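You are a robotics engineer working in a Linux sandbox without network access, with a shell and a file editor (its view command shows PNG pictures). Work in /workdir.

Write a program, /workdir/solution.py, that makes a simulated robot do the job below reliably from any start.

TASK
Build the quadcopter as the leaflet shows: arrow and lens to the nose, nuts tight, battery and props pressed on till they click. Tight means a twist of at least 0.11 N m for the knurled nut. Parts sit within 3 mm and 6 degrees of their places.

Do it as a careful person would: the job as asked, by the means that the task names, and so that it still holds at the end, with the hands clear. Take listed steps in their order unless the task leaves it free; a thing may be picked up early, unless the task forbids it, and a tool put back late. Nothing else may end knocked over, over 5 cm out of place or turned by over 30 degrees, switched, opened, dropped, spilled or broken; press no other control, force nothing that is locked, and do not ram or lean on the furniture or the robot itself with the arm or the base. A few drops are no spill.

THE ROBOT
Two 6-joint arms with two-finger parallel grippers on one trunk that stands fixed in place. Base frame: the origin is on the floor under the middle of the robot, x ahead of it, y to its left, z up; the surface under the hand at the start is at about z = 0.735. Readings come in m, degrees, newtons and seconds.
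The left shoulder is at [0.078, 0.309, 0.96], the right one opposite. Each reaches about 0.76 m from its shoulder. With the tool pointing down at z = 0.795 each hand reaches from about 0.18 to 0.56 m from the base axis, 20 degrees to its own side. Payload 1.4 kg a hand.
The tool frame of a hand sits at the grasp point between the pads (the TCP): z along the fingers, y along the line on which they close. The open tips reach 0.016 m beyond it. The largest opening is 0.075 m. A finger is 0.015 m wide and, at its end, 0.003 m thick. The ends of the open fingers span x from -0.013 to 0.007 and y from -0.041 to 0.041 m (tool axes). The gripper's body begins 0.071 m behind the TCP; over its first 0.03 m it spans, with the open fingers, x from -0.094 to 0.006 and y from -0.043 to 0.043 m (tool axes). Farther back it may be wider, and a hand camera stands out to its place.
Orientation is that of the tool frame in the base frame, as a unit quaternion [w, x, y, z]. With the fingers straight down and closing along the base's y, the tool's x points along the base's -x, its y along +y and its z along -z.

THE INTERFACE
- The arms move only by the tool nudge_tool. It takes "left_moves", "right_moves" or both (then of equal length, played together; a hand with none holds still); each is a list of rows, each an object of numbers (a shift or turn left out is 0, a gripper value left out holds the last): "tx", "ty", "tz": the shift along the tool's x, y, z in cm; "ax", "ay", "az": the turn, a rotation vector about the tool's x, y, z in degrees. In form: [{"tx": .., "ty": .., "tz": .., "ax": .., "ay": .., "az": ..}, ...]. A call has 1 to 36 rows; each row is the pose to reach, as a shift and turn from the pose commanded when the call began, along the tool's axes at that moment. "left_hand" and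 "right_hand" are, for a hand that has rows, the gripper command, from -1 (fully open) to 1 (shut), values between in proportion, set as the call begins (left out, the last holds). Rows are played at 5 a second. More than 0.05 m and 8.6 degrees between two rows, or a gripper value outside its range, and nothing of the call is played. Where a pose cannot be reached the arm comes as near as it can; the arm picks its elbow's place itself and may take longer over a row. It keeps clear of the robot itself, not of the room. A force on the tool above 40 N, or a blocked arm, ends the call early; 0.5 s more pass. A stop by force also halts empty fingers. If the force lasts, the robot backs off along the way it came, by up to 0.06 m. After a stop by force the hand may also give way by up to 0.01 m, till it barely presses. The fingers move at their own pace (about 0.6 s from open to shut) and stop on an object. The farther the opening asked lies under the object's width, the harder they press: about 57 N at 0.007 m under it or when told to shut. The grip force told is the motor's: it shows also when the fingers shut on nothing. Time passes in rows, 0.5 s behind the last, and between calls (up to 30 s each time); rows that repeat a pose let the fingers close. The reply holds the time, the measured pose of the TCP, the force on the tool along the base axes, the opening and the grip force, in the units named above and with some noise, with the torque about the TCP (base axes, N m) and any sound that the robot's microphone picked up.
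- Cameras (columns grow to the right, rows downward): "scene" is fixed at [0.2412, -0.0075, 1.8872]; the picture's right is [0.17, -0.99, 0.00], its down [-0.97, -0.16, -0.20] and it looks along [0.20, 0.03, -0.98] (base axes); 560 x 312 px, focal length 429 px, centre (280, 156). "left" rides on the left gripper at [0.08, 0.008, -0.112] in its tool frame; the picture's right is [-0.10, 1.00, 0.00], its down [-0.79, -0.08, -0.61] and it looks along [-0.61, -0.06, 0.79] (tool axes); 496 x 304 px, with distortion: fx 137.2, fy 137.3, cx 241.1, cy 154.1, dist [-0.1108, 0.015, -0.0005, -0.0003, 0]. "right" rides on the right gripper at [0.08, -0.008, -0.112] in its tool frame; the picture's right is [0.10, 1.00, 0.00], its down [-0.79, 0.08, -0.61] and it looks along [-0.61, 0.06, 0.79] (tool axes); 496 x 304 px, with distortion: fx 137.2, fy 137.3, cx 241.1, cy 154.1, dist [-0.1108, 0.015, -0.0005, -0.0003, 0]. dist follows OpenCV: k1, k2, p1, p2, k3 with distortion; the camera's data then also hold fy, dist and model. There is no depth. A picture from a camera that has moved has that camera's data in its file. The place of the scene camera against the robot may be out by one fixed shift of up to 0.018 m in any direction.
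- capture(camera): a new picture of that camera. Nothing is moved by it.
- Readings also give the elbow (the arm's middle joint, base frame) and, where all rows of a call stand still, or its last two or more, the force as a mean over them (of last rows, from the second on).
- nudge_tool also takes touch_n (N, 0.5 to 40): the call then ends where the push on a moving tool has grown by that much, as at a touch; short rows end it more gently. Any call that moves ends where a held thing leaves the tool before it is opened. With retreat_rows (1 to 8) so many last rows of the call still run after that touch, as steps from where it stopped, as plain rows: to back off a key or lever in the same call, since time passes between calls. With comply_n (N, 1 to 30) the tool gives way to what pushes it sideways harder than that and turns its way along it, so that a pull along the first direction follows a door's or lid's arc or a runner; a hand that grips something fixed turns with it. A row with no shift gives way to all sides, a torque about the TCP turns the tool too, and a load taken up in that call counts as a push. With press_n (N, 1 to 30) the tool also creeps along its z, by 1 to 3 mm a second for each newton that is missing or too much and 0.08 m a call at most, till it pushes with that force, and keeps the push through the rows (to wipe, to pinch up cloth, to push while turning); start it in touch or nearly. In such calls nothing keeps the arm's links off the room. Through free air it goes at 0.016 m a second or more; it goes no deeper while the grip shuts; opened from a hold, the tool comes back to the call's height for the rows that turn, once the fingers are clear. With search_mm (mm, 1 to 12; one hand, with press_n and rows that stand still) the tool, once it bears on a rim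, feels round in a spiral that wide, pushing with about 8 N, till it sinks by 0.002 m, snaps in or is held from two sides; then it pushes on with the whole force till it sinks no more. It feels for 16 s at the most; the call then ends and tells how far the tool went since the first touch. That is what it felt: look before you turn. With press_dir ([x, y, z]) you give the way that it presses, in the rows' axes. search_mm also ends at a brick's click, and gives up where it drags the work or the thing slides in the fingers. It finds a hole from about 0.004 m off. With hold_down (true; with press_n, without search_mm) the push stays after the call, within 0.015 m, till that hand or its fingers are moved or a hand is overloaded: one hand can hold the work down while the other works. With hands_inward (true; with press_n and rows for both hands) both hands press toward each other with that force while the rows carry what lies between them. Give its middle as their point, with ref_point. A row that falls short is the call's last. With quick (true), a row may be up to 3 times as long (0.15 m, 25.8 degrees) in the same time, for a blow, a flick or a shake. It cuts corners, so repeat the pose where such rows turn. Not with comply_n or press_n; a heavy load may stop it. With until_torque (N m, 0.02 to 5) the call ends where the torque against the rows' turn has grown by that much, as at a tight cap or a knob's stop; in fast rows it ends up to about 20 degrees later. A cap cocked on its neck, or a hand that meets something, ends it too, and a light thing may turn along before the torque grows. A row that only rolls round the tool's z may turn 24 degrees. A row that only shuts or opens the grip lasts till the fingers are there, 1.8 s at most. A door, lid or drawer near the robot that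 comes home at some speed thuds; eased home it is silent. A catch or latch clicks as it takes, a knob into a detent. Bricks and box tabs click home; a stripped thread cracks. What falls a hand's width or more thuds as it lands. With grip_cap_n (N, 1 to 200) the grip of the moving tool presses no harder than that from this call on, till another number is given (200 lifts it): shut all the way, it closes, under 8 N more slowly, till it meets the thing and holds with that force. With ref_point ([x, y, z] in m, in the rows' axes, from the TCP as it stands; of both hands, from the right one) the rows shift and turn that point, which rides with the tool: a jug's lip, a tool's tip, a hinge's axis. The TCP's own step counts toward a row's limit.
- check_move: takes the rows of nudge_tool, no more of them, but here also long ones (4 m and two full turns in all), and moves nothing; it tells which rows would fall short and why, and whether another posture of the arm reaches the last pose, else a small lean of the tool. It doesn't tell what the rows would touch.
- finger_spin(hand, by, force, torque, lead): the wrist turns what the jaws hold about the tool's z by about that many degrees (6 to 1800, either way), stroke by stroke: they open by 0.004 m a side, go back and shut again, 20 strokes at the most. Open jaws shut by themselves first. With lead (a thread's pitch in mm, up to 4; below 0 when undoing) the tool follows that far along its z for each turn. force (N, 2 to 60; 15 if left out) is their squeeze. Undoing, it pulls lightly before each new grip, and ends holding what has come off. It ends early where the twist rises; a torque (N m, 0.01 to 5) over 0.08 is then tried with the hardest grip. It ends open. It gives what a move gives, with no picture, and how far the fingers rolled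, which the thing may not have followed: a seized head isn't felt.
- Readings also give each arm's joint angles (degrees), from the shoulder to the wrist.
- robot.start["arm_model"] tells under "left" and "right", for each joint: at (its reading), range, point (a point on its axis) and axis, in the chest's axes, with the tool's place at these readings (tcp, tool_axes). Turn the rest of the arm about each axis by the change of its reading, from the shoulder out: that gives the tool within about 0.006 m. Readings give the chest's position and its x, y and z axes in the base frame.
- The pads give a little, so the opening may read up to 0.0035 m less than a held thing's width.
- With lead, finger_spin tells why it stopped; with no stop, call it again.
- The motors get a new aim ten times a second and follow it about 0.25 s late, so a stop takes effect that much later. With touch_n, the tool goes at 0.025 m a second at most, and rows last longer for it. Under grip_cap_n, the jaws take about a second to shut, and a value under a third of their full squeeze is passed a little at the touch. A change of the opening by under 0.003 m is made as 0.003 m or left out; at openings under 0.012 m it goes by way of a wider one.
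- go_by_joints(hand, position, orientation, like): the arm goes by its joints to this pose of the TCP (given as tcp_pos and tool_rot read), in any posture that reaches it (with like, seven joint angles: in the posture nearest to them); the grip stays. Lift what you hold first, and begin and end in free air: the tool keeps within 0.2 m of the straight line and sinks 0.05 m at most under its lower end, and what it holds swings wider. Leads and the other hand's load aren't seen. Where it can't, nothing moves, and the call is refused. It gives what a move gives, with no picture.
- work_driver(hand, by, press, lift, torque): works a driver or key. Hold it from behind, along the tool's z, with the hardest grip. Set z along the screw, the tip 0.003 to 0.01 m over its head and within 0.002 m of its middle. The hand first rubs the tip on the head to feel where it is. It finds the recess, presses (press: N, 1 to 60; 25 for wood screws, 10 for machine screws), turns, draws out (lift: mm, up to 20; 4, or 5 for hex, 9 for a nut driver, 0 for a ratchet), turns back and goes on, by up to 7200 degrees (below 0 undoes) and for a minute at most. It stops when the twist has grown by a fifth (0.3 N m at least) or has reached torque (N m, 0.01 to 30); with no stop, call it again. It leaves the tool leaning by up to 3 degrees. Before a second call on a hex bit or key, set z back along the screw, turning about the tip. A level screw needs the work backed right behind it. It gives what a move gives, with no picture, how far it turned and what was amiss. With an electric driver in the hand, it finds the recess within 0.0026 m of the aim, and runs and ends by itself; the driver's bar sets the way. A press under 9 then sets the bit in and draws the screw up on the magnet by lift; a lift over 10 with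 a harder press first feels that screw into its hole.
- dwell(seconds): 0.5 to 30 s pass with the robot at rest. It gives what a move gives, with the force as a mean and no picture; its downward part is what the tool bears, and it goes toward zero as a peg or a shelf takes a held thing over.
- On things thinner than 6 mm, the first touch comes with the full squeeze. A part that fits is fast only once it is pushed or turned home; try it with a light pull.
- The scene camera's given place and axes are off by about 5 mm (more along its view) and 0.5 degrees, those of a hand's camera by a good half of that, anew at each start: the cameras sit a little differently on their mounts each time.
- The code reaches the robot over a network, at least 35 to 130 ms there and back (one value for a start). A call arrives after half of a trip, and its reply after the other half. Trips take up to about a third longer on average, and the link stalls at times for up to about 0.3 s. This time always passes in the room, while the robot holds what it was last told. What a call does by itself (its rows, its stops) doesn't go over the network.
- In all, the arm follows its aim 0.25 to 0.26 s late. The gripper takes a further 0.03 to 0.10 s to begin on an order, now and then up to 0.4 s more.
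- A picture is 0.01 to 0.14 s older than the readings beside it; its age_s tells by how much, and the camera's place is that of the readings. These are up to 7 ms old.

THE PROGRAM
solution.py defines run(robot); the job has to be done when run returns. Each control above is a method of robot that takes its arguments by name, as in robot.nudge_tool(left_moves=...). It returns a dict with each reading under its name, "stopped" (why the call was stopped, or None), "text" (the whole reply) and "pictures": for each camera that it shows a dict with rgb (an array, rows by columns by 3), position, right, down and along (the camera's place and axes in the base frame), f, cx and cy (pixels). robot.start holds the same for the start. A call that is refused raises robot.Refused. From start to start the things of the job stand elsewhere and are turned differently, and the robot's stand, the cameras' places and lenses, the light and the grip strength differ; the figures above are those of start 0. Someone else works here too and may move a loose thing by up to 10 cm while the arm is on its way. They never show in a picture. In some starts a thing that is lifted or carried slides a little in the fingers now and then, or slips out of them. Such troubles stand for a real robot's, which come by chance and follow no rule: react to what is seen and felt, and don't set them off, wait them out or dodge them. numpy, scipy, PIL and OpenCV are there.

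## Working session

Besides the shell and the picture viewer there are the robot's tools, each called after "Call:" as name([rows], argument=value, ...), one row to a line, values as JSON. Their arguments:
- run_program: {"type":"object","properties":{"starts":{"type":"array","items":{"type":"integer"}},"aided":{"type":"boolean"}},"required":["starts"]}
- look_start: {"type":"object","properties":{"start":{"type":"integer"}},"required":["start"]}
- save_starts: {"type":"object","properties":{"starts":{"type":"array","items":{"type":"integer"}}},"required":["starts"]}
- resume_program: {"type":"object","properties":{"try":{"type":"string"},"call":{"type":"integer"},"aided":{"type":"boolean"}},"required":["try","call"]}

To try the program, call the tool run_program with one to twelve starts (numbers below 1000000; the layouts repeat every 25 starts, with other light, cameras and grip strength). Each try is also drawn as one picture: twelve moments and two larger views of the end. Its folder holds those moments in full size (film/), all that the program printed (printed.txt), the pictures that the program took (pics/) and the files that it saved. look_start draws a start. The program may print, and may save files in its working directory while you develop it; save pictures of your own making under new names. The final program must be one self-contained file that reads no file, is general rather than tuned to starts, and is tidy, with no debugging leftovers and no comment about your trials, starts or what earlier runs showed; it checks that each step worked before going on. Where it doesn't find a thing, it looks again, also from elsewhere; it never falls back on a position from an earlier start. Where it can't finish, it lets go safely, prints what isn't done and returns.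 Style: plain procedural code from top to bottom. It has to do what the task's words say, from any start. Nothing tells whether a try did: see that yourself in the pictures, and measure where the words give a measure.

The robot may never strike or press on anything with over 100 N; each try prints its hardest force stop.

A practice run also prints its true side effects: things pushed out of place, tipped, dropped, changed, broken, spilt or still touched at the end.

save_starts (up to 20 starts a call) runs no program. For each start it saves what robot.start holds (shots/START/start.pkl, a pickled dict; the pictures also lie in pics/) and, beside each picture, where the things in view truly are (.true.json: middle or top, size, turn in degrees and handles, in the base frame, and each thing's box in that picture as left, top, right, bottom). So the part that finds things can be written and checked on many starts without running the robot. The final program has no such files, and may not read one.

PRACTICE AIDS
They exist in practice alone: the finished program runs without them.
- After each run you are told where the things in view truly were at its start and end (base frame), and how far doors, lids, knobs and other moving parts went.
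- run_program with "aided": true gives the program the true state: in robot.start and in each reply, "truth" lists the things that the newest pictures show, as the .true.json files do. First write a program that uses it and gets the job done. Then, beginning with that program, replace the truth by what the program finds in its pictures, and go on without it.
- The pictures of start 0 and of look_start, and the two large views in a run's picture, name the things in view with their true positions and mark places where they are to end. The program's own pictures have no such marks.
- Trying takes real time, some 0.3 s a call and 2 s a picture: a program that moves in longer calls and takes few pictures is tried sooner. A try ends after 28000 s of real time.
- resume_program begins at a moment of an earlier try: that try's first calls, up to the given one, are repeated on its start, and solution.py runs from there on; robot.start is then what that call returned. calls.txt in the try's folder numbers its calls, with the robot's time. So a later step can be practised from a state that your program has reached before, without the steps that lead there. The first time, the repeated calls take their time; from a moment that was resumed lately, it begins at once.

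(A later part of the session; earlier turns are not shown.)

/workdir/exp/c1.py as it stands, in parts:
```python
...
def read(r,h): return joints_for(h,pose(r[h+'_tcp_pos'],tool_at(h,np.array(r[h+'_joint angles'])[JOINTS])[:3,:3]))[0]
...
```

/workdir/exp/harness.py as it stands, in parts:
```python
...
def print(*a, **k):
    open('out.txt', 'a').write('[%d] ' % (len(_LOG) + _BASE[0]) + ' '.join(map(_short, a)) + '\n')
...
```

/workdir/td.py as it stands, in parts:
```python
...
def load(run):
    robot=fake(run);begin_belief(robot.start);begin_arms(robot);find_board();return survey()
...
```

View /workdir/runs/033_start221/film.png

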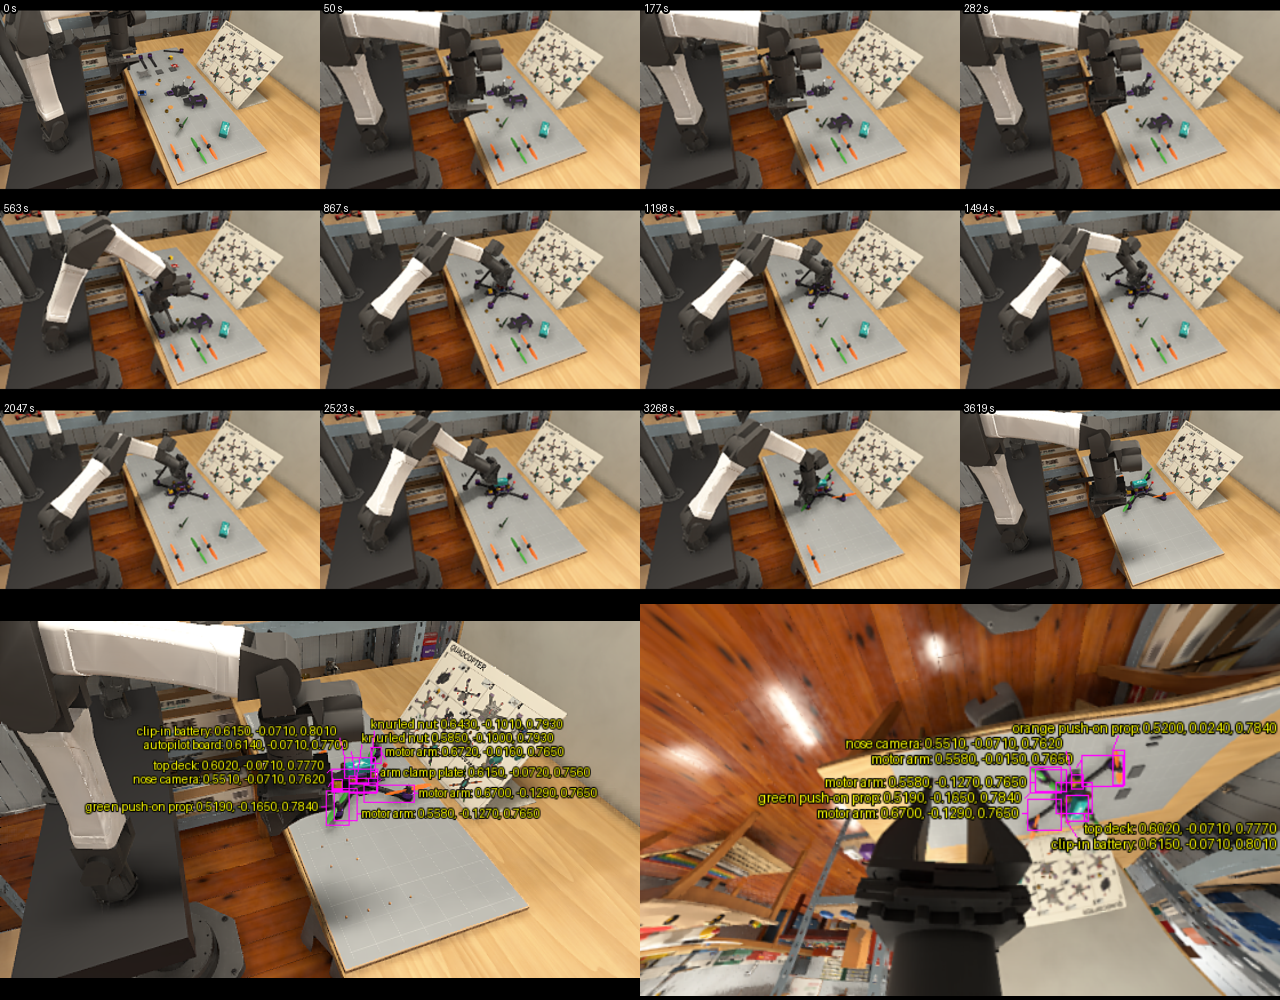

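```bash
cd /workdir && cat src/n_fix.py | grep -v "dbg(" | sed -n 1,200p
```

```text
def press(name, forces):
    """Pushes a held part straight down and eases off again, harder each time, till it clicks.

    The shoulder cannot keep up the harder pushes, so their peak is brief. A part that stays out of line is spared them.
    """
    hand, clicks = THINGS[name]['hand'], WORLD['clicks']
    arm, leeway = ARMS[hand], 0.008
    for force in forces:
        between = (readings_for(hand, goal_of(name) @ inverse(THINGS[name]['T'])) + arm['q']) / 2 + SLACK
        lead = pushing(slopes_at(hand, carry(tool_pose(hand), PAD[None])[0]))
        steady = min(force, 9.5 / lead[1])
        pushes = np.r_[np.linspace(0, steady, 5)[1:], force, force, np.linspace(steady, 0, 4)]
        play(hand, between + np.outer(pushes, lead), quick=True)
        miss = twist_between(goal_of(name), place_of(name))
        if WORLD['clicks'] > clicks or np.hypot(*miss[:2]) > leeway or miss[2] > 0.006 or not is_held(name):
            break
        leeway = 0.0035 if np.hypot(*miss[:2]) > 0.0035 else 0.008
    play(hand, [arm['q'] + SLACK] * 2)


# ---------------------------------------------------------------- screwing a nut down

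NUT_WIDTH, NUT_GAP, NUT_TRAVEL = 0.0165, 0.024, 2000
WRIST_DELAY = np.array([0, 0, 0, .44, .44, .44])


def arc_poses(name, arc, angles):
    """Tool poses on an arc round a nut's stud."""
    return pose(goal_of(name)[:3, 3], turn(2, angles)) @ arc['grasp']


def arc_angle(arc):
    return heading((tool_pose(arc['hand']) @ inverse(arc['grasp']))[:3, 0])


def arc_miss(name, arc):
    """How far the tool is off its arc: toward the stud, sideways and upward."""
    return (inverse(pose(goal_of(name)[:3, 3], turn(2, arc_angle(arc)))) @ tool_pose(arc['hand']) - arc['grasp'])[:3, 3]


def best_arc(name, failed):
    """A hand, its grasp on a nut, and the angles between which it best swings round the stud clockwise.

    Arcs that begin like one that has failed are put last.
    """
    maps, angles, options = terrain([name]), np.arange(180, -181, -5.0), []
    for tilt in range(0, 61, 5):
        R = turn(1, -tilt) @ DOWN
        grasp = pose(-R @ PAD, R)
        grasp = shifted(grasp, (0.0035 - carry(grasp, TIP_CORNERS)[:, 2].min()) * UP)
        tools = arc_poses(name, {'grasp': grasp}, angles)
        free = headroom(maps, tools, NUT_WIDTH, 1) > -0.001
        for hand in SIDE:
            q = readings_for(hand, tools)
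            starts = [arc['start'] for arc in failed if arc['hand'] == hand and abs(arc['tilt'] - tilt) < 8]
            for elbow, cost in ((58, 0), (48, 3), (38, 20)):
                good = np.r_[False, free & (spare(q) > 5) & (q[:, 2] > elbow), False]
                for first, end in np.nonzero(np.diff(good))[0].reshape(-1, 2):
                    if end - first > 5:
                        alike = sum(abs(start - angles[first]) < 20 for start in starts)
                        arc = {'hand': hand, 'tilt': tilt, 'grasp': grasp, 'start': angles[first], 'end': angles[end - 1]}
                        options.append((450 / (end - first - 1) + 0.5 * tilt + cost + 12 * alike, arc))
    return min(options, key=lambda option: option[0], default=(0, None))[1]


def swing(name, arc, to, opening, sweep=0.016, **options):
    """Sets the jaws and swings along the arc to an angle, bearing down a little if they grip; gives the degrees turned.

    The wrist answers later than the shoulder, so it is told earlier, and moves the fingertips by at most the sweep a row.
    """
    hand, before, grips = arc['hand'], arc_angle(arc), opening < NUT_WIDTH
    angles = np.linspace(before, to, 2 + int(abs(to - before) / 4))
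    q = np.array([readings_for(hand, T) for T in shifted(arc_poses(name, arc, angles), (not grips) * MM * UP)])
    sweeps = [np.linalg.norm(joint_slopes(hand, a)[:3, 3:] @ (b - a)[3:]) for a, b in zip(q, q[1:])]
    along = np.r_[0, np.cumsum(np.maximum(sweeps, abs(np.diff(angles)) * MM))]
    rows = np.arange(3 + int(along[-1] / sweep))
    speeds = np.r_[0, np.minimum(rows + 1, rows[::-1] + 1).clip(0, 3), 0]
    path = np.array([np.interp(np.cumsum(speeds) / speeds.sum(), along / along[-1], joint) for joint in q.T]).T
    commands = np.array(commands_along(hand, path)[0])
    commands[1:-1] += WRIST_DELAY * np.gradient(path, axis=0)[1:-1]
    for i, newtons in enumerate(grips * 0.6 * speeds):
        point = carry(tool_at(hand, path[i]), PAD[None])[0]
        commands[i] += newtons * pushing(joint_slopes(hand, path[i], point))
    commands[0] = ARMS[hand]['command']
    play(hand, commands, quick=True, **{hand + '_hand': grip_value(opening)}, **options)
    return before - arc_angle(arc)


def reach_round(name, arc):
    """Puts open jaws round a nut on its stud, at the start of an arc; tells whether they are there."""
    hand, shift = arc['hand'], np.zeros(3)
    for _ in range(4):
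        if not travel(hand, above(hand, arc_poses(name, arc, arc['start']), 0.03), **{hand + '_hand': grip_value(NUT_GAP)}):
            continue
        look(hand)
        aim = arc_poses(name, arc, arc['start'])
        descend(hand, shifted(aim, shift), 0.029, 0.001)
        miss = aim[:3, 3] - tool_pose(hand)[:3, 3]
        if abs(miss[2]) < 0.004 and np.hypot(*miss[:2]) < 0.005:
            return True
        shift = shift + 0.6 * miss.clip(-0.004, 0.004) * [1, 1, 0]
        follow(hand, rising(hand, ARMS[hand]['q'], 0.03 + miss[2], 8))
    return False


def resists(name, arc):
    """Whether a gripped nut holds the wrist back when it is turned on a little."""
    hand = arc['hand']
    swing(name, arc, arc_angle(arc) - 8, 0, 0.004)
    lag = np.linalg.norm((abs(ARMS[hand]['command'] - ARMS[hand]['q']) - ARMS[hand]['friction'])[4:].clip(0))
    play(hand, [(ARMS[hand]['command'] + ARMS[hand]['q'] + SLACK) / 2] + [ARMS[hand]['q'] + SLACK] * 2)
    return lag > 1.1


def turn_nut(name, arc):
    """Spins a nut down with a light grip and the last turn with a hard one; stops when it is tight or not met."""
    thing, hand, stops = THINGS[name], arc['hand'], 0
    for _ in range(90):
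        if thing['turned'] < NUT_TRAVEL - 300:
            turned = swing(name, arc, arc['end'], NUT_WIDTH - 0.003)
        else:
            turned = swing(name, arc, arc['end'], 0, 0.011, until_torque=0.15)
        stopped = 'torque' in WORLD['stopped']
        report(name, arc, turned)
        if WORLD['reading'][hand + '_grip_force'] < 4 or ARMS[hand]['opening'] < 0.011:
            return False
        thing['turned'] += turned
        if stopped or arc_angle(arc) > arc['end'] + 10:
            stops = stops + 1 if turned < 30 else 1
            if resists(name, arc) and stops > 1 or stopped and stops > 3:
                return True
            set_jaws(hand, NUT_GAP)
        else:
            stops = 0
        if thing['turned'] > NUT_TRAVEL + 1500:
            return False
        near_start = arc_angle(arc) > arc['start'] - 25
        swing(name, arc, (arc['start'] + arc['end']) / 2 if near_start else arc['start'], NUT_GAP)
        miss = arc_miss(name, arc)
        if not -0.003 < miss[2] < 0.005 or np.hypot(*miss[:2]) > 0.006:
            return False
    return False


def screw_down(name):
    """Screws down a nut that has been set on its stud; tells whether it is tight. One that is not there counts as lost."""
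    thing, failed, tight, missed = THINGS[name], [], False, 0
    thing['turned'] = 0
    for _ in range(8):
        arc, before = best_arc(name, failed), thing['turned']
        if arc is None:
            break
        hand = arc['hand']
        if reach_round(name, arc):
            tight = turn_nut(name, arc)
            missed += thing['turned'] == before
            set_jaws(hand, NUT_GAP)
            follow(hand, rising(hand, ARMS[hand]['q'], 0.035, 8))
        if thing['turned'] < before + 100:
            failed.append(arc)
        jostle(0.7, 1.5)
        put(name, goal_of(name, np.clip(4.5 - thing['turned'] / 450, 0, 4.5)), spreads((1, 1, 1.5), .3))
        share = look(hand)['fits'][name][1]
        thing['known'] = missed < 2 or share > 0.4 or thing['turned'] > 360
        if tight or not thing['known'] or thing['turned'] > NUT_TRAVEL + 1500:
            break
    return tight


# ---------------------------------------------------------------- setting the motor arms square

# The frame can turn by so many degrees to either side in its jig.
JIG_PLAY = 2.3


def off_square(name):
    """The level way round the frame at a fitted prop, and how far along it the prop's place on the frame lies."""
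    frame, now = THINGS['frame']['T'], goal_of(name)[:3, 3]
    way = unit(np.cross(UP, now - frame[:3, 3]))
    return way, ((frame @ THINGS[name]['seat'])[:3, 3] - now) @ way


def shove(hand, step, force):
    """Moves gripping jaws by a level step with that much force to spare, bearing down a little, and eases off."""
    arm, tool = ARMS[hand], tool_pose(hand)
    command = commands_along(hand, [readings_for(hand, shifted(tool, step))])[0][0]
    command = command + pushing(slopes_at(hand, carry(tool, PAD[None])[0]), force * unit(step) - 1.5 * UP)
    play(hand, list(np.linspace(arm['command'], command, 4)[1:]) + [command])
    play(hand, [(arm['command'] + arm['q'] + SLACK) / 2] + [arm['q'] + SLACK] * 2)


def swing_motor_arm(name, hand, miss):
    """Shoves a gripped, fitted prop that misses its place on the frame toward it, harder each time that nothing gives.

    The frame turns along till it meets its jig; only then does the motor arm swing.
    """
    jostle(0.3, 0.5)
    look(hand)
```

```bash
cd /workdir && cat > /tmp/chk.py <<'E'
import numpy as np
# start: layout F, clamp xy, deck(x,y,turn), camera(x,y,turn), arms [(x,y,turn)], props [(colour,x,y)], nuts, battery
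D={
204:((.575,.03),(.574,.03),(.561,.03,-88),(.511,.027,-88),[(.52,-.03,-132),(.633,-.024,-42),(.628,.088,48),(.516,.083,137)],[('o',.476,.12),('g',.484,-.07),('o',.673,-.061),('g',.665,.128)],[(.602,.06),(.545,.057)],(.574,.03)),
207:((.475,-.12),(.475,-.12),(.462,-.119,-93),(.412,-.117,-93),[(.529,-.179,-48),(.416,-.174,-137),(.534,-.066,43),(.422,-.061,133)],[('o',.385,-.021),('g',.574,-.029),('o',.566,-.219)],[(.506,-.092),(.448,-.09),(.445,-.148)],(.475,-.12)),
212:((.525,-.07),(.525,-.07),(.512,-.069,-92),(.462,-.067,-92),[(.467,-.124,-137),(.584,-.016,42),(.579,-.129,-47),(.47,-.011,133)],[('o',.434,.028),('g',.428,-.161),('o',.616,-.168),('g',.624,.02)],[(.497,-.04),(.555,-.042)],(.525,-.07)),
213:((.525,-.07),(.525,-.07),(.512,-.07,-92),(.462,-.068,-92),[(.579,-.129,-47),(.584,-.016,43),(.47,-.012,133),(.467,-.125,-136)],[('o',.616,-.168),('g',.428,-.162)],[(.495,-.098),(.555,-.042),(.553,-.1),(.497,-.04)],(.525,-.07)),
214:((.575,-.02),(.575,-.019),(.562,-.02,-88),(.511,-.022,-88),[(.516,.034,138),(.634,-.074,-43),(.63,.039,47),(.521,-.079,-132)],[('o',.475,.07),('g',.666,.078),('o',.673,-.111),('g',.485,-.119)],[(.603,.01),(.545,.008)],(.575,-.02)),
215:((.525,-.02),(.525,-.02),(.512,-.02,-92),(.461,-.017,-92),[(.583,.034,43),(.579,-.079,-47),(.466,-.075,-136),(.47,.038,133)],[('o',.433,.078),('g',.623,.07),('o',.616,-.118),('g',.427,-.112)],[(.497,.01),(.555,.008)],(.525,-.02)),
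217:((.575,-.02),(.575,-.02),(.562,-.019,-93),(.511,-.017,-92),[(.634,.034,42),(.52,.039,133),(.629,-.078,-47),(.516,-.074,-137)],[('o',.667,-.117),('g',.477,-.111),('o',.483,.078),('g',.674,.069)],[(.605,.008),(.547,.01),(.545,-.048),(.603,-.05)],(.575,-.02)),
218:((.475,-.07),(.476,-.07),(.463,-.07,-88),(.412,-.072,-88),[(.417,-.016,138),(.53,-.011,47),(.534,-.124,-43),(.421,-.128,-133)],[('o',.573,-.161),('g',.566,.029)],[(.503,-.04),(.445,-.042),(.506,-.097),(.448,-.1)],(.476,-.07)),
219:((.525,-.07),(.525,-.07),(.512,-.069,-93),(.462,-.067,-93),[(.465,-.124,-137),(.579,-.129,-47),(.47,-.011,133),(.584,-.017,42)],[('o',.433,.028),('g',.625,.019)],[(.553,-.1),(.495,-.098),(.497,-.04),(.555,-.042)],(.525,-.07)),
221:((.625,-.07),(.615,-.072),(.602,-.071,-90),(.551,-.071,-90),[(.558,-.015,135),(.672,-.016,43),(.67,-.129,-46),(.558,-.127,-135)],[('o',.52,.024),('g',.519,-.165)],[(.585,-.042),(.643,-.043),(.585,-.1),(.643,-.101)],(.615,-.071)),
222:((.475,.08),(.474,.08),(.461,.08,-87),(.411,.078,-87),[(.415,.134,137),(.534,.027,-42),(.529,.138,47),(.421,.02,-131)],[('o',.376,.171),('g',.385,-.02)],[(.447,.05),(.502,.11),(.505,.052),(.444,.108)],(.474,.08)),
224:((.475,-.02),(.476,-.02),(.463,-.019,-93),(.412,-.017,-93),[(.42,.039,133),(.416,-.075,-136),(.535,.033,42),(.529,-.079,-47)],[('o',.565,-.118),('g',.377,-.112),('o',.384,.079),('g',.575,.069)],[(.445,-.048),(.447,.01),(.505,.008)],(.476,-.02))}
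R=lambda a:np.array([[np.cos(a),-np.sin(a)],[np.sin(a),np.cos(a)]])
for s,(F0,c,deck,cam,arms,props,nuts,bat) in D.items():
    th=np.radians((deck[2]+cam[2])/2+90);F=(np.array(c)+bat)/2
    loc=lambda p:R(-th)@(np.array(p[:2])-F)
    e=lambda p,r:1e3*np.linalg.norm(loc(p)-np.sign(loc(p))*r)
    ea=[e(a,.0567) for a in arms];ta=[(a[2]-np.degrees(th))%90-45 for a in arms]
    shafts=[np.array(a[:2])+.0542*np.array([np.cos(np.radians(a[2])),np.sin(np.radians(a[2]))]) for a in arms]
    ep=[e(p[1:],.095) for p in props];col=all((np.prod(loc(p[1:]))>0)==(p[0]=='g') for p in props)
    print(s,'frame shift %.0f turn %.1f | arms %.1f mm %.1f deg | shafts %.1f | props(%d) %.1f colours %s | nuts(%d) %.1f | cam %.1f deck %.1f'%(1e3*np.linalg.norm(F-F0),np.degrees(th),max(ea),max(map(abs,ta)),max(e(p,.095) for p in shafts),len(ep),max(ep),col,len(nuts),max(e(n,.029) for n in nuts),1e3*np.linalg.norm(loc(cam)-[-.0635,0]),1e3*np.linalg.norm(loc(deck)-[-.013,0])))
E
python3 /tmp/chk.py
python3 - <<'E'
import cv2,glob,json,numpy as np,os
a=cv2.imread('/workdir/runs/033_start221/film/00_0s.png');b=cv2.imread('/workdir/runs/033_start221/film/11_3619s.png');print(a.shape)
h,w=a.shape[:2];c=lambda i:cv2.resize(i[h//3:,int(w*.42):int(w*.9)],None,fx=2,fy=2,interpolation=cv2.INTER_CUBIC)
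cv2.imwrite('/workdir/v/d221.png',np.hstack([c(a),c(cv2.absdiff(a,b))]))
print(open(sorted(glob.glob('/workdir/runs/033_start221/pics/14*.json'))[-1]).read()[:700])
E
```

```text
204 frame shift 1 turn 2.0 | arms 1.8 mm 1.0 deg | shafts 2.4 | props(4) 2.4 colours True | nuts(2) 1.4 | cam 0.9 deck 0.5
207 frame shift 0 turn -3.0 | arms 0.9 mm 1.0 deg | shafts 1.6 | props(3) 1.4 colours True | nuts(3) 0.8 | cam 0.5 deck 0.3
212 frame shift 0 turn -2.0 | arms 0.9 mm 1.0 deg | shafts 1.7 | props(4) 1.8 colours True | nuts(2) 0.0 | cam 0.9 deck 0.5
213 frame shift 0 turn -2.0 | arms 0.8 mm 1.0 deg | shafts 1.6 | props(2) 1.3 colours True | nuts(4) 0.0 | cam 0.5 deck 0.5
214 frame shift 1 turn 2.0 | arms 1.2 mm 1.0 deg | shafts 2.1 | props(4) 2.7 colours True | nuts(2) 0.5 | cam 0.6 deck 0.0
215 frame shift 0 turn -2.0 | arms 0.9 mm 1.0 deg | shafts 1.1 | props(4) 1.6 colours True | nuts(2) 0.0 | cam 1.0 deck 0.5
217 frame shift 0 turn -2.5 | arms 1.1 mm 0.5 deg | shafts 1.4 | props(4) 2.4 colours True | nuts(4) 0.4 | cam 0.6 deck 0.4
218 frame shift 1 turn 2.0 | arms 0.9 mm 1.0 deg | shafts 1.7 | props(2) 1.8 colours True | nuts(4) 1.0 | cam 0.6 deck 0.5
219 frame shift 0 turn -3.0 | arms 1.5 mm 1.0 deg | shafts 2.4 | props(2) 2.8 colours True | nuts(4) 0.7 | cam 0.5 deck 0.3
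221 frame shift 10 turn 0.0 | arms 1.9 mm 2.0 deg | shafts 3.0 | props(2) 1.8 colours True | nuts(4) 1.1 | cam 0.7 deck 0.5
222 frame shift 1 turn 3.0 | arms 2.1 mm 1.0 deg | shafts 3.0 | props(2) 2.1 colours True | nuts(4) 0.8 | cam 1.4 deck 0.7
224 frame shift 1 turn -3.0 | arms 2.4 mm 2.0 deg | shafts 3.3 | props(4) 2.3 colours True | nuts(3) 1.6 | cam 0.7 deck 0.3
(400, 640, 3)
{"position": [0.5696, -0.2029, 0.8071], "right": [-0.2832, 0.9497, -0.134], "down": [0.0289, 0.1481, 0.9885], "along": [0.9586, 0.276, -0.0694], "f": 137.2, "cx": 241.1, "cy": 154.1, "fy": 137.3, "dist": [-0.1108, 0.015, -0.0005, -0.0003, 0], "model": "radial", "age_s": 0.024}
```

View /workdir/v/d221.png

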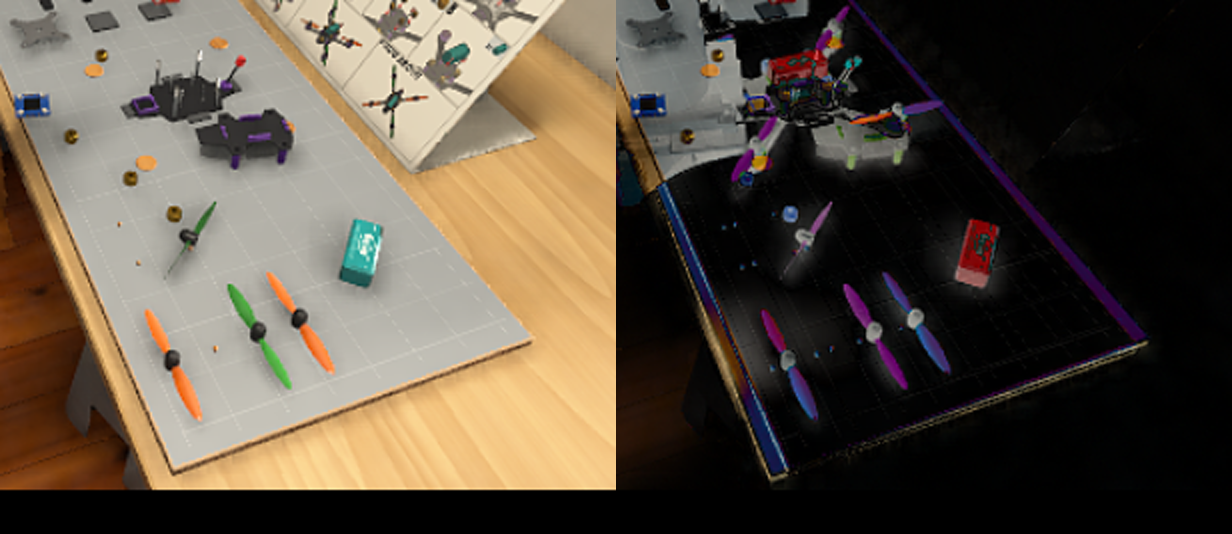

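```bash
cd /workdir && cat >> /tmp/chk.py <<'E'
print('props not listed: miss of their motor shafts, frame turn taken from the nuts')
for s,(F0,c,deck,cam,arms,props,nuts,bat) in D.items():
    if len(props)==4: continue
    F=np.mean(nuts,0) if len(nuts)==4 else (np.array(c)+bat)/2
    th=np.mean([(np.arctan2(*(np.array(n)-F)[::-1]))%(np.pi/2)-np.pi/4 for n in nuts])
    loc=lambda p:R(-th)@(np.array(p[:2])-F)
    have={tuple(np.sign(loc(p[1:]))) for p in props}
    sh=[loc(np.array(a[:2])+.0542*np.array([np.cos(np.radians(a[2])),np.sin(np.radians(a[2]))])) for a in arms]
    print(s,'%.1f'%np.degrees(th),['%.1f'%(1e3*np.linalg.norm(p-np.sign(p)*.095)) for p in sh if tuple(np.sign(p)) not in have])
E
python3 /tmp/chk.py | tail -7
python3 - <<'E'
import cv2,glob,json,numpy as np
F={204:(.574,.03),207:(.475,-.12),212:(.525,-.07),213:(.525,-.07),214:(.575,-.02),215:(.525,-.02),217:(.575,-.02),218:(.476,-.07),219:(.525,-.07),221:(.615,-.071),222:(.474,.08),224:(.476,-.02)}
ims=[];ends=[]
for s,(x,y) in F.items():
    d=f'/workdir/runs/033_start{s}'
    js=sorted(glob.glob(d+'/pics/*.json'),key=lambda f:int(f.split('/')[-1].split('_')[0]))[-7:]
    def score(f):
        c=json.load(open(f));v=np.array([x,y,.78])-c['position']
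        return v@c['along']/np.linalg.norm(v)+ (c['position'][2]-.78)*2
    f=max(js,key=score);im=cv2.imread(f[:-5]+'.png')[:, 40:456]
    im=im.copy();cv2.putText(im,f'{s} #'+f.split('/')[-1][:-5],(4,16),0,.5,(0,255,255),1);ims.append(im)
    e=cv2.imread(sorted(glob.glob(d+'/film/*.png'))[-1]);e=e[40:360,200:616].copy();cv2.putText(e,str(s),(4,16),0,.6,(0,255,255),2);ends.append(e)
cv2.imwrite('/workdir/v/last.png',np.vstack([np.hstack(ims[i:i+4]) for i in (0,4,8)]))
cv2.imwrite('/workdir/v/ends.png',np.vstack([np.hstack(ends[i:i+4]) for i in (0,4,8)]))
E
cmp solution.py runs/033_start204/solution.py && echo same-as-tested
```

```text
props not listed: miss of their motor shafts, frame turn taken from the nuts
207 -2.6 ['0.8']
213 -2.0 ['0.8', '0.6']
218 2.7 ['0.7', '1.9']
219 -2.0 ['1.6', '0.8']
221 -0.5 ['2.5', '0.9']
222 2.5 ['1.7', '1.5']
same-as-tested
```

View /workdir/v/ends.png

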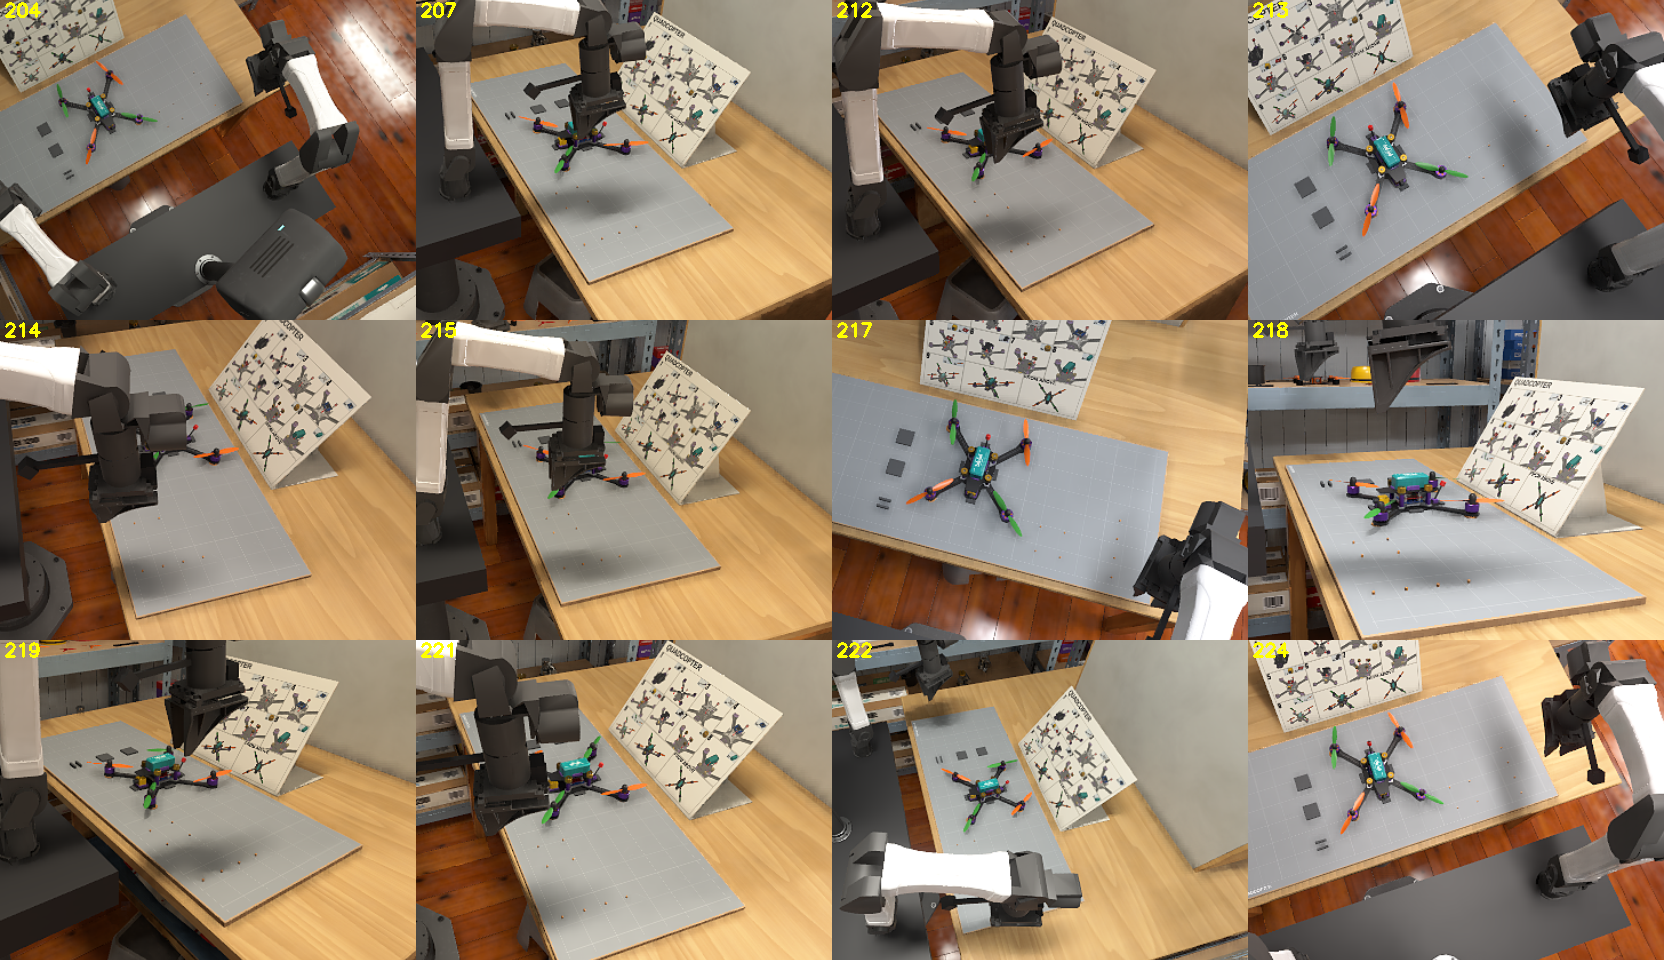

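View /workdir/v/last.png

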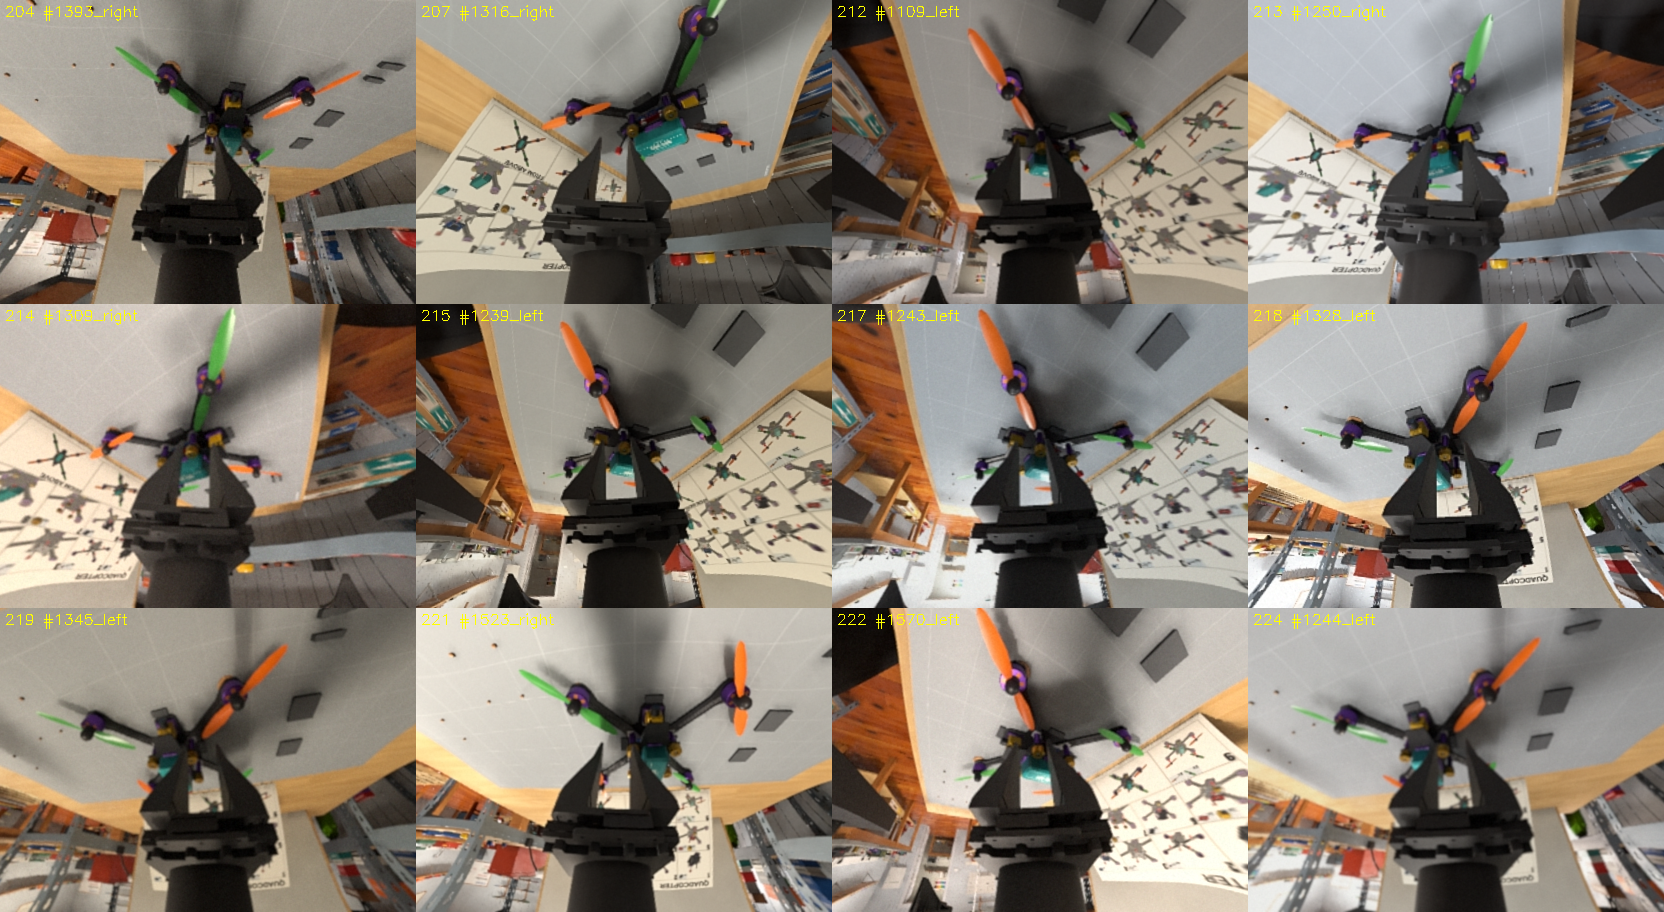

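```bash
cd /workdir && timeout 400 python3 - <<'E'
import cv2,glob,json,numpy as np
F={204:(.575,.03),212:(.525,-.07),214:(.575,-.02),215:(.525,-.02),217:(.575,-.02),224:(.475,-.02),213:(.525,-.07),218:(.475,-.07)}
def rect(f,x,y,n,half):
    c=json.load(open(f));u,v=np.meshgrid(np.linspace(half,-half,n),np.linspace(half,-half,n))
    P=np.stack([x+v,y+u,0*u+.771],-1)-c['position'];z=P@c['along']
    if z.min()<.03: return None
    a,b=P@c['right']/z,P@c['down']/z;r=a*a+b*b;k=1+c['dist'][0]*r+c['dist'][1]*r*r
    return cv2.remap(cv2.imread(f[:-5]+'.png'),(c['f']*a*k+c['cx']).astype('f4'),(c['fy']*b*k+c['cy']).astype('f4'),cv2.INTER_CUBIC)
out=[]
for s,(x,y) in F.items():
    best=[]
    for f in glob.glob(f'/workdir/runs/033_start{s}/pics/*t.json'):
        n=int(f.split('/')[-1].split('_')[0]);c=json.load(open(f));v=np.array(c['position'])-[x,y,.771];d=np.linalg.norm(v)
        if not 200<n<800 or d>.24 or v[2]/d<.3: continue
        im=rect(f,x,y,40,.03)
        if im is None: continue
        b,g,r=im.astype(float).transpose(2,0,1);red=((r>1.9*g)&(r>1.7*b)&(r>60)).mean()
        if red>.08: best.append((n,red,f))
    best.sort()
    row=[]
    for n,red,f in sorted(best[-6:],key=lambda b:-b[1])[:1]+best[-1:]:
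        im=rect(f,x,y,300,.055);cv2.putText(im,f'{s} #{n}',(4,16),0,.5,(0,255,255),1);row.append(im)
    out.append(np.hstack(row) if row else np.zeros((300,600,3),'u1'))
cv2.imwrite('v/arrows.png',np.vstack([np.hstack(out[i:i+2]) for i in range(0,8,2)]))
E
```

```text
(no output)
```

View /workdir/v/arrows.png

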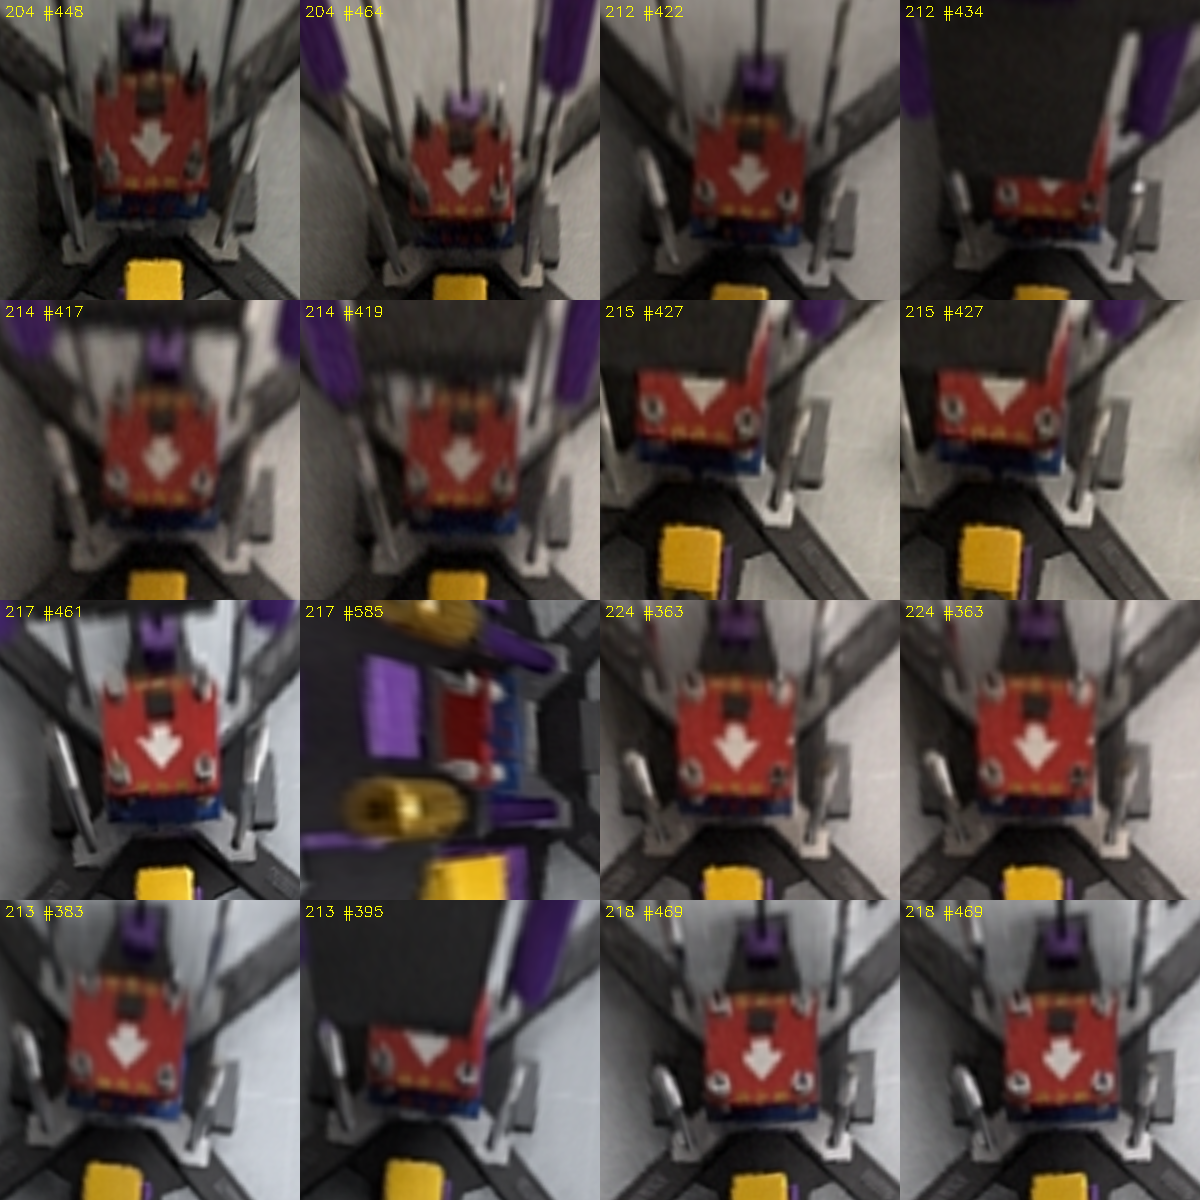

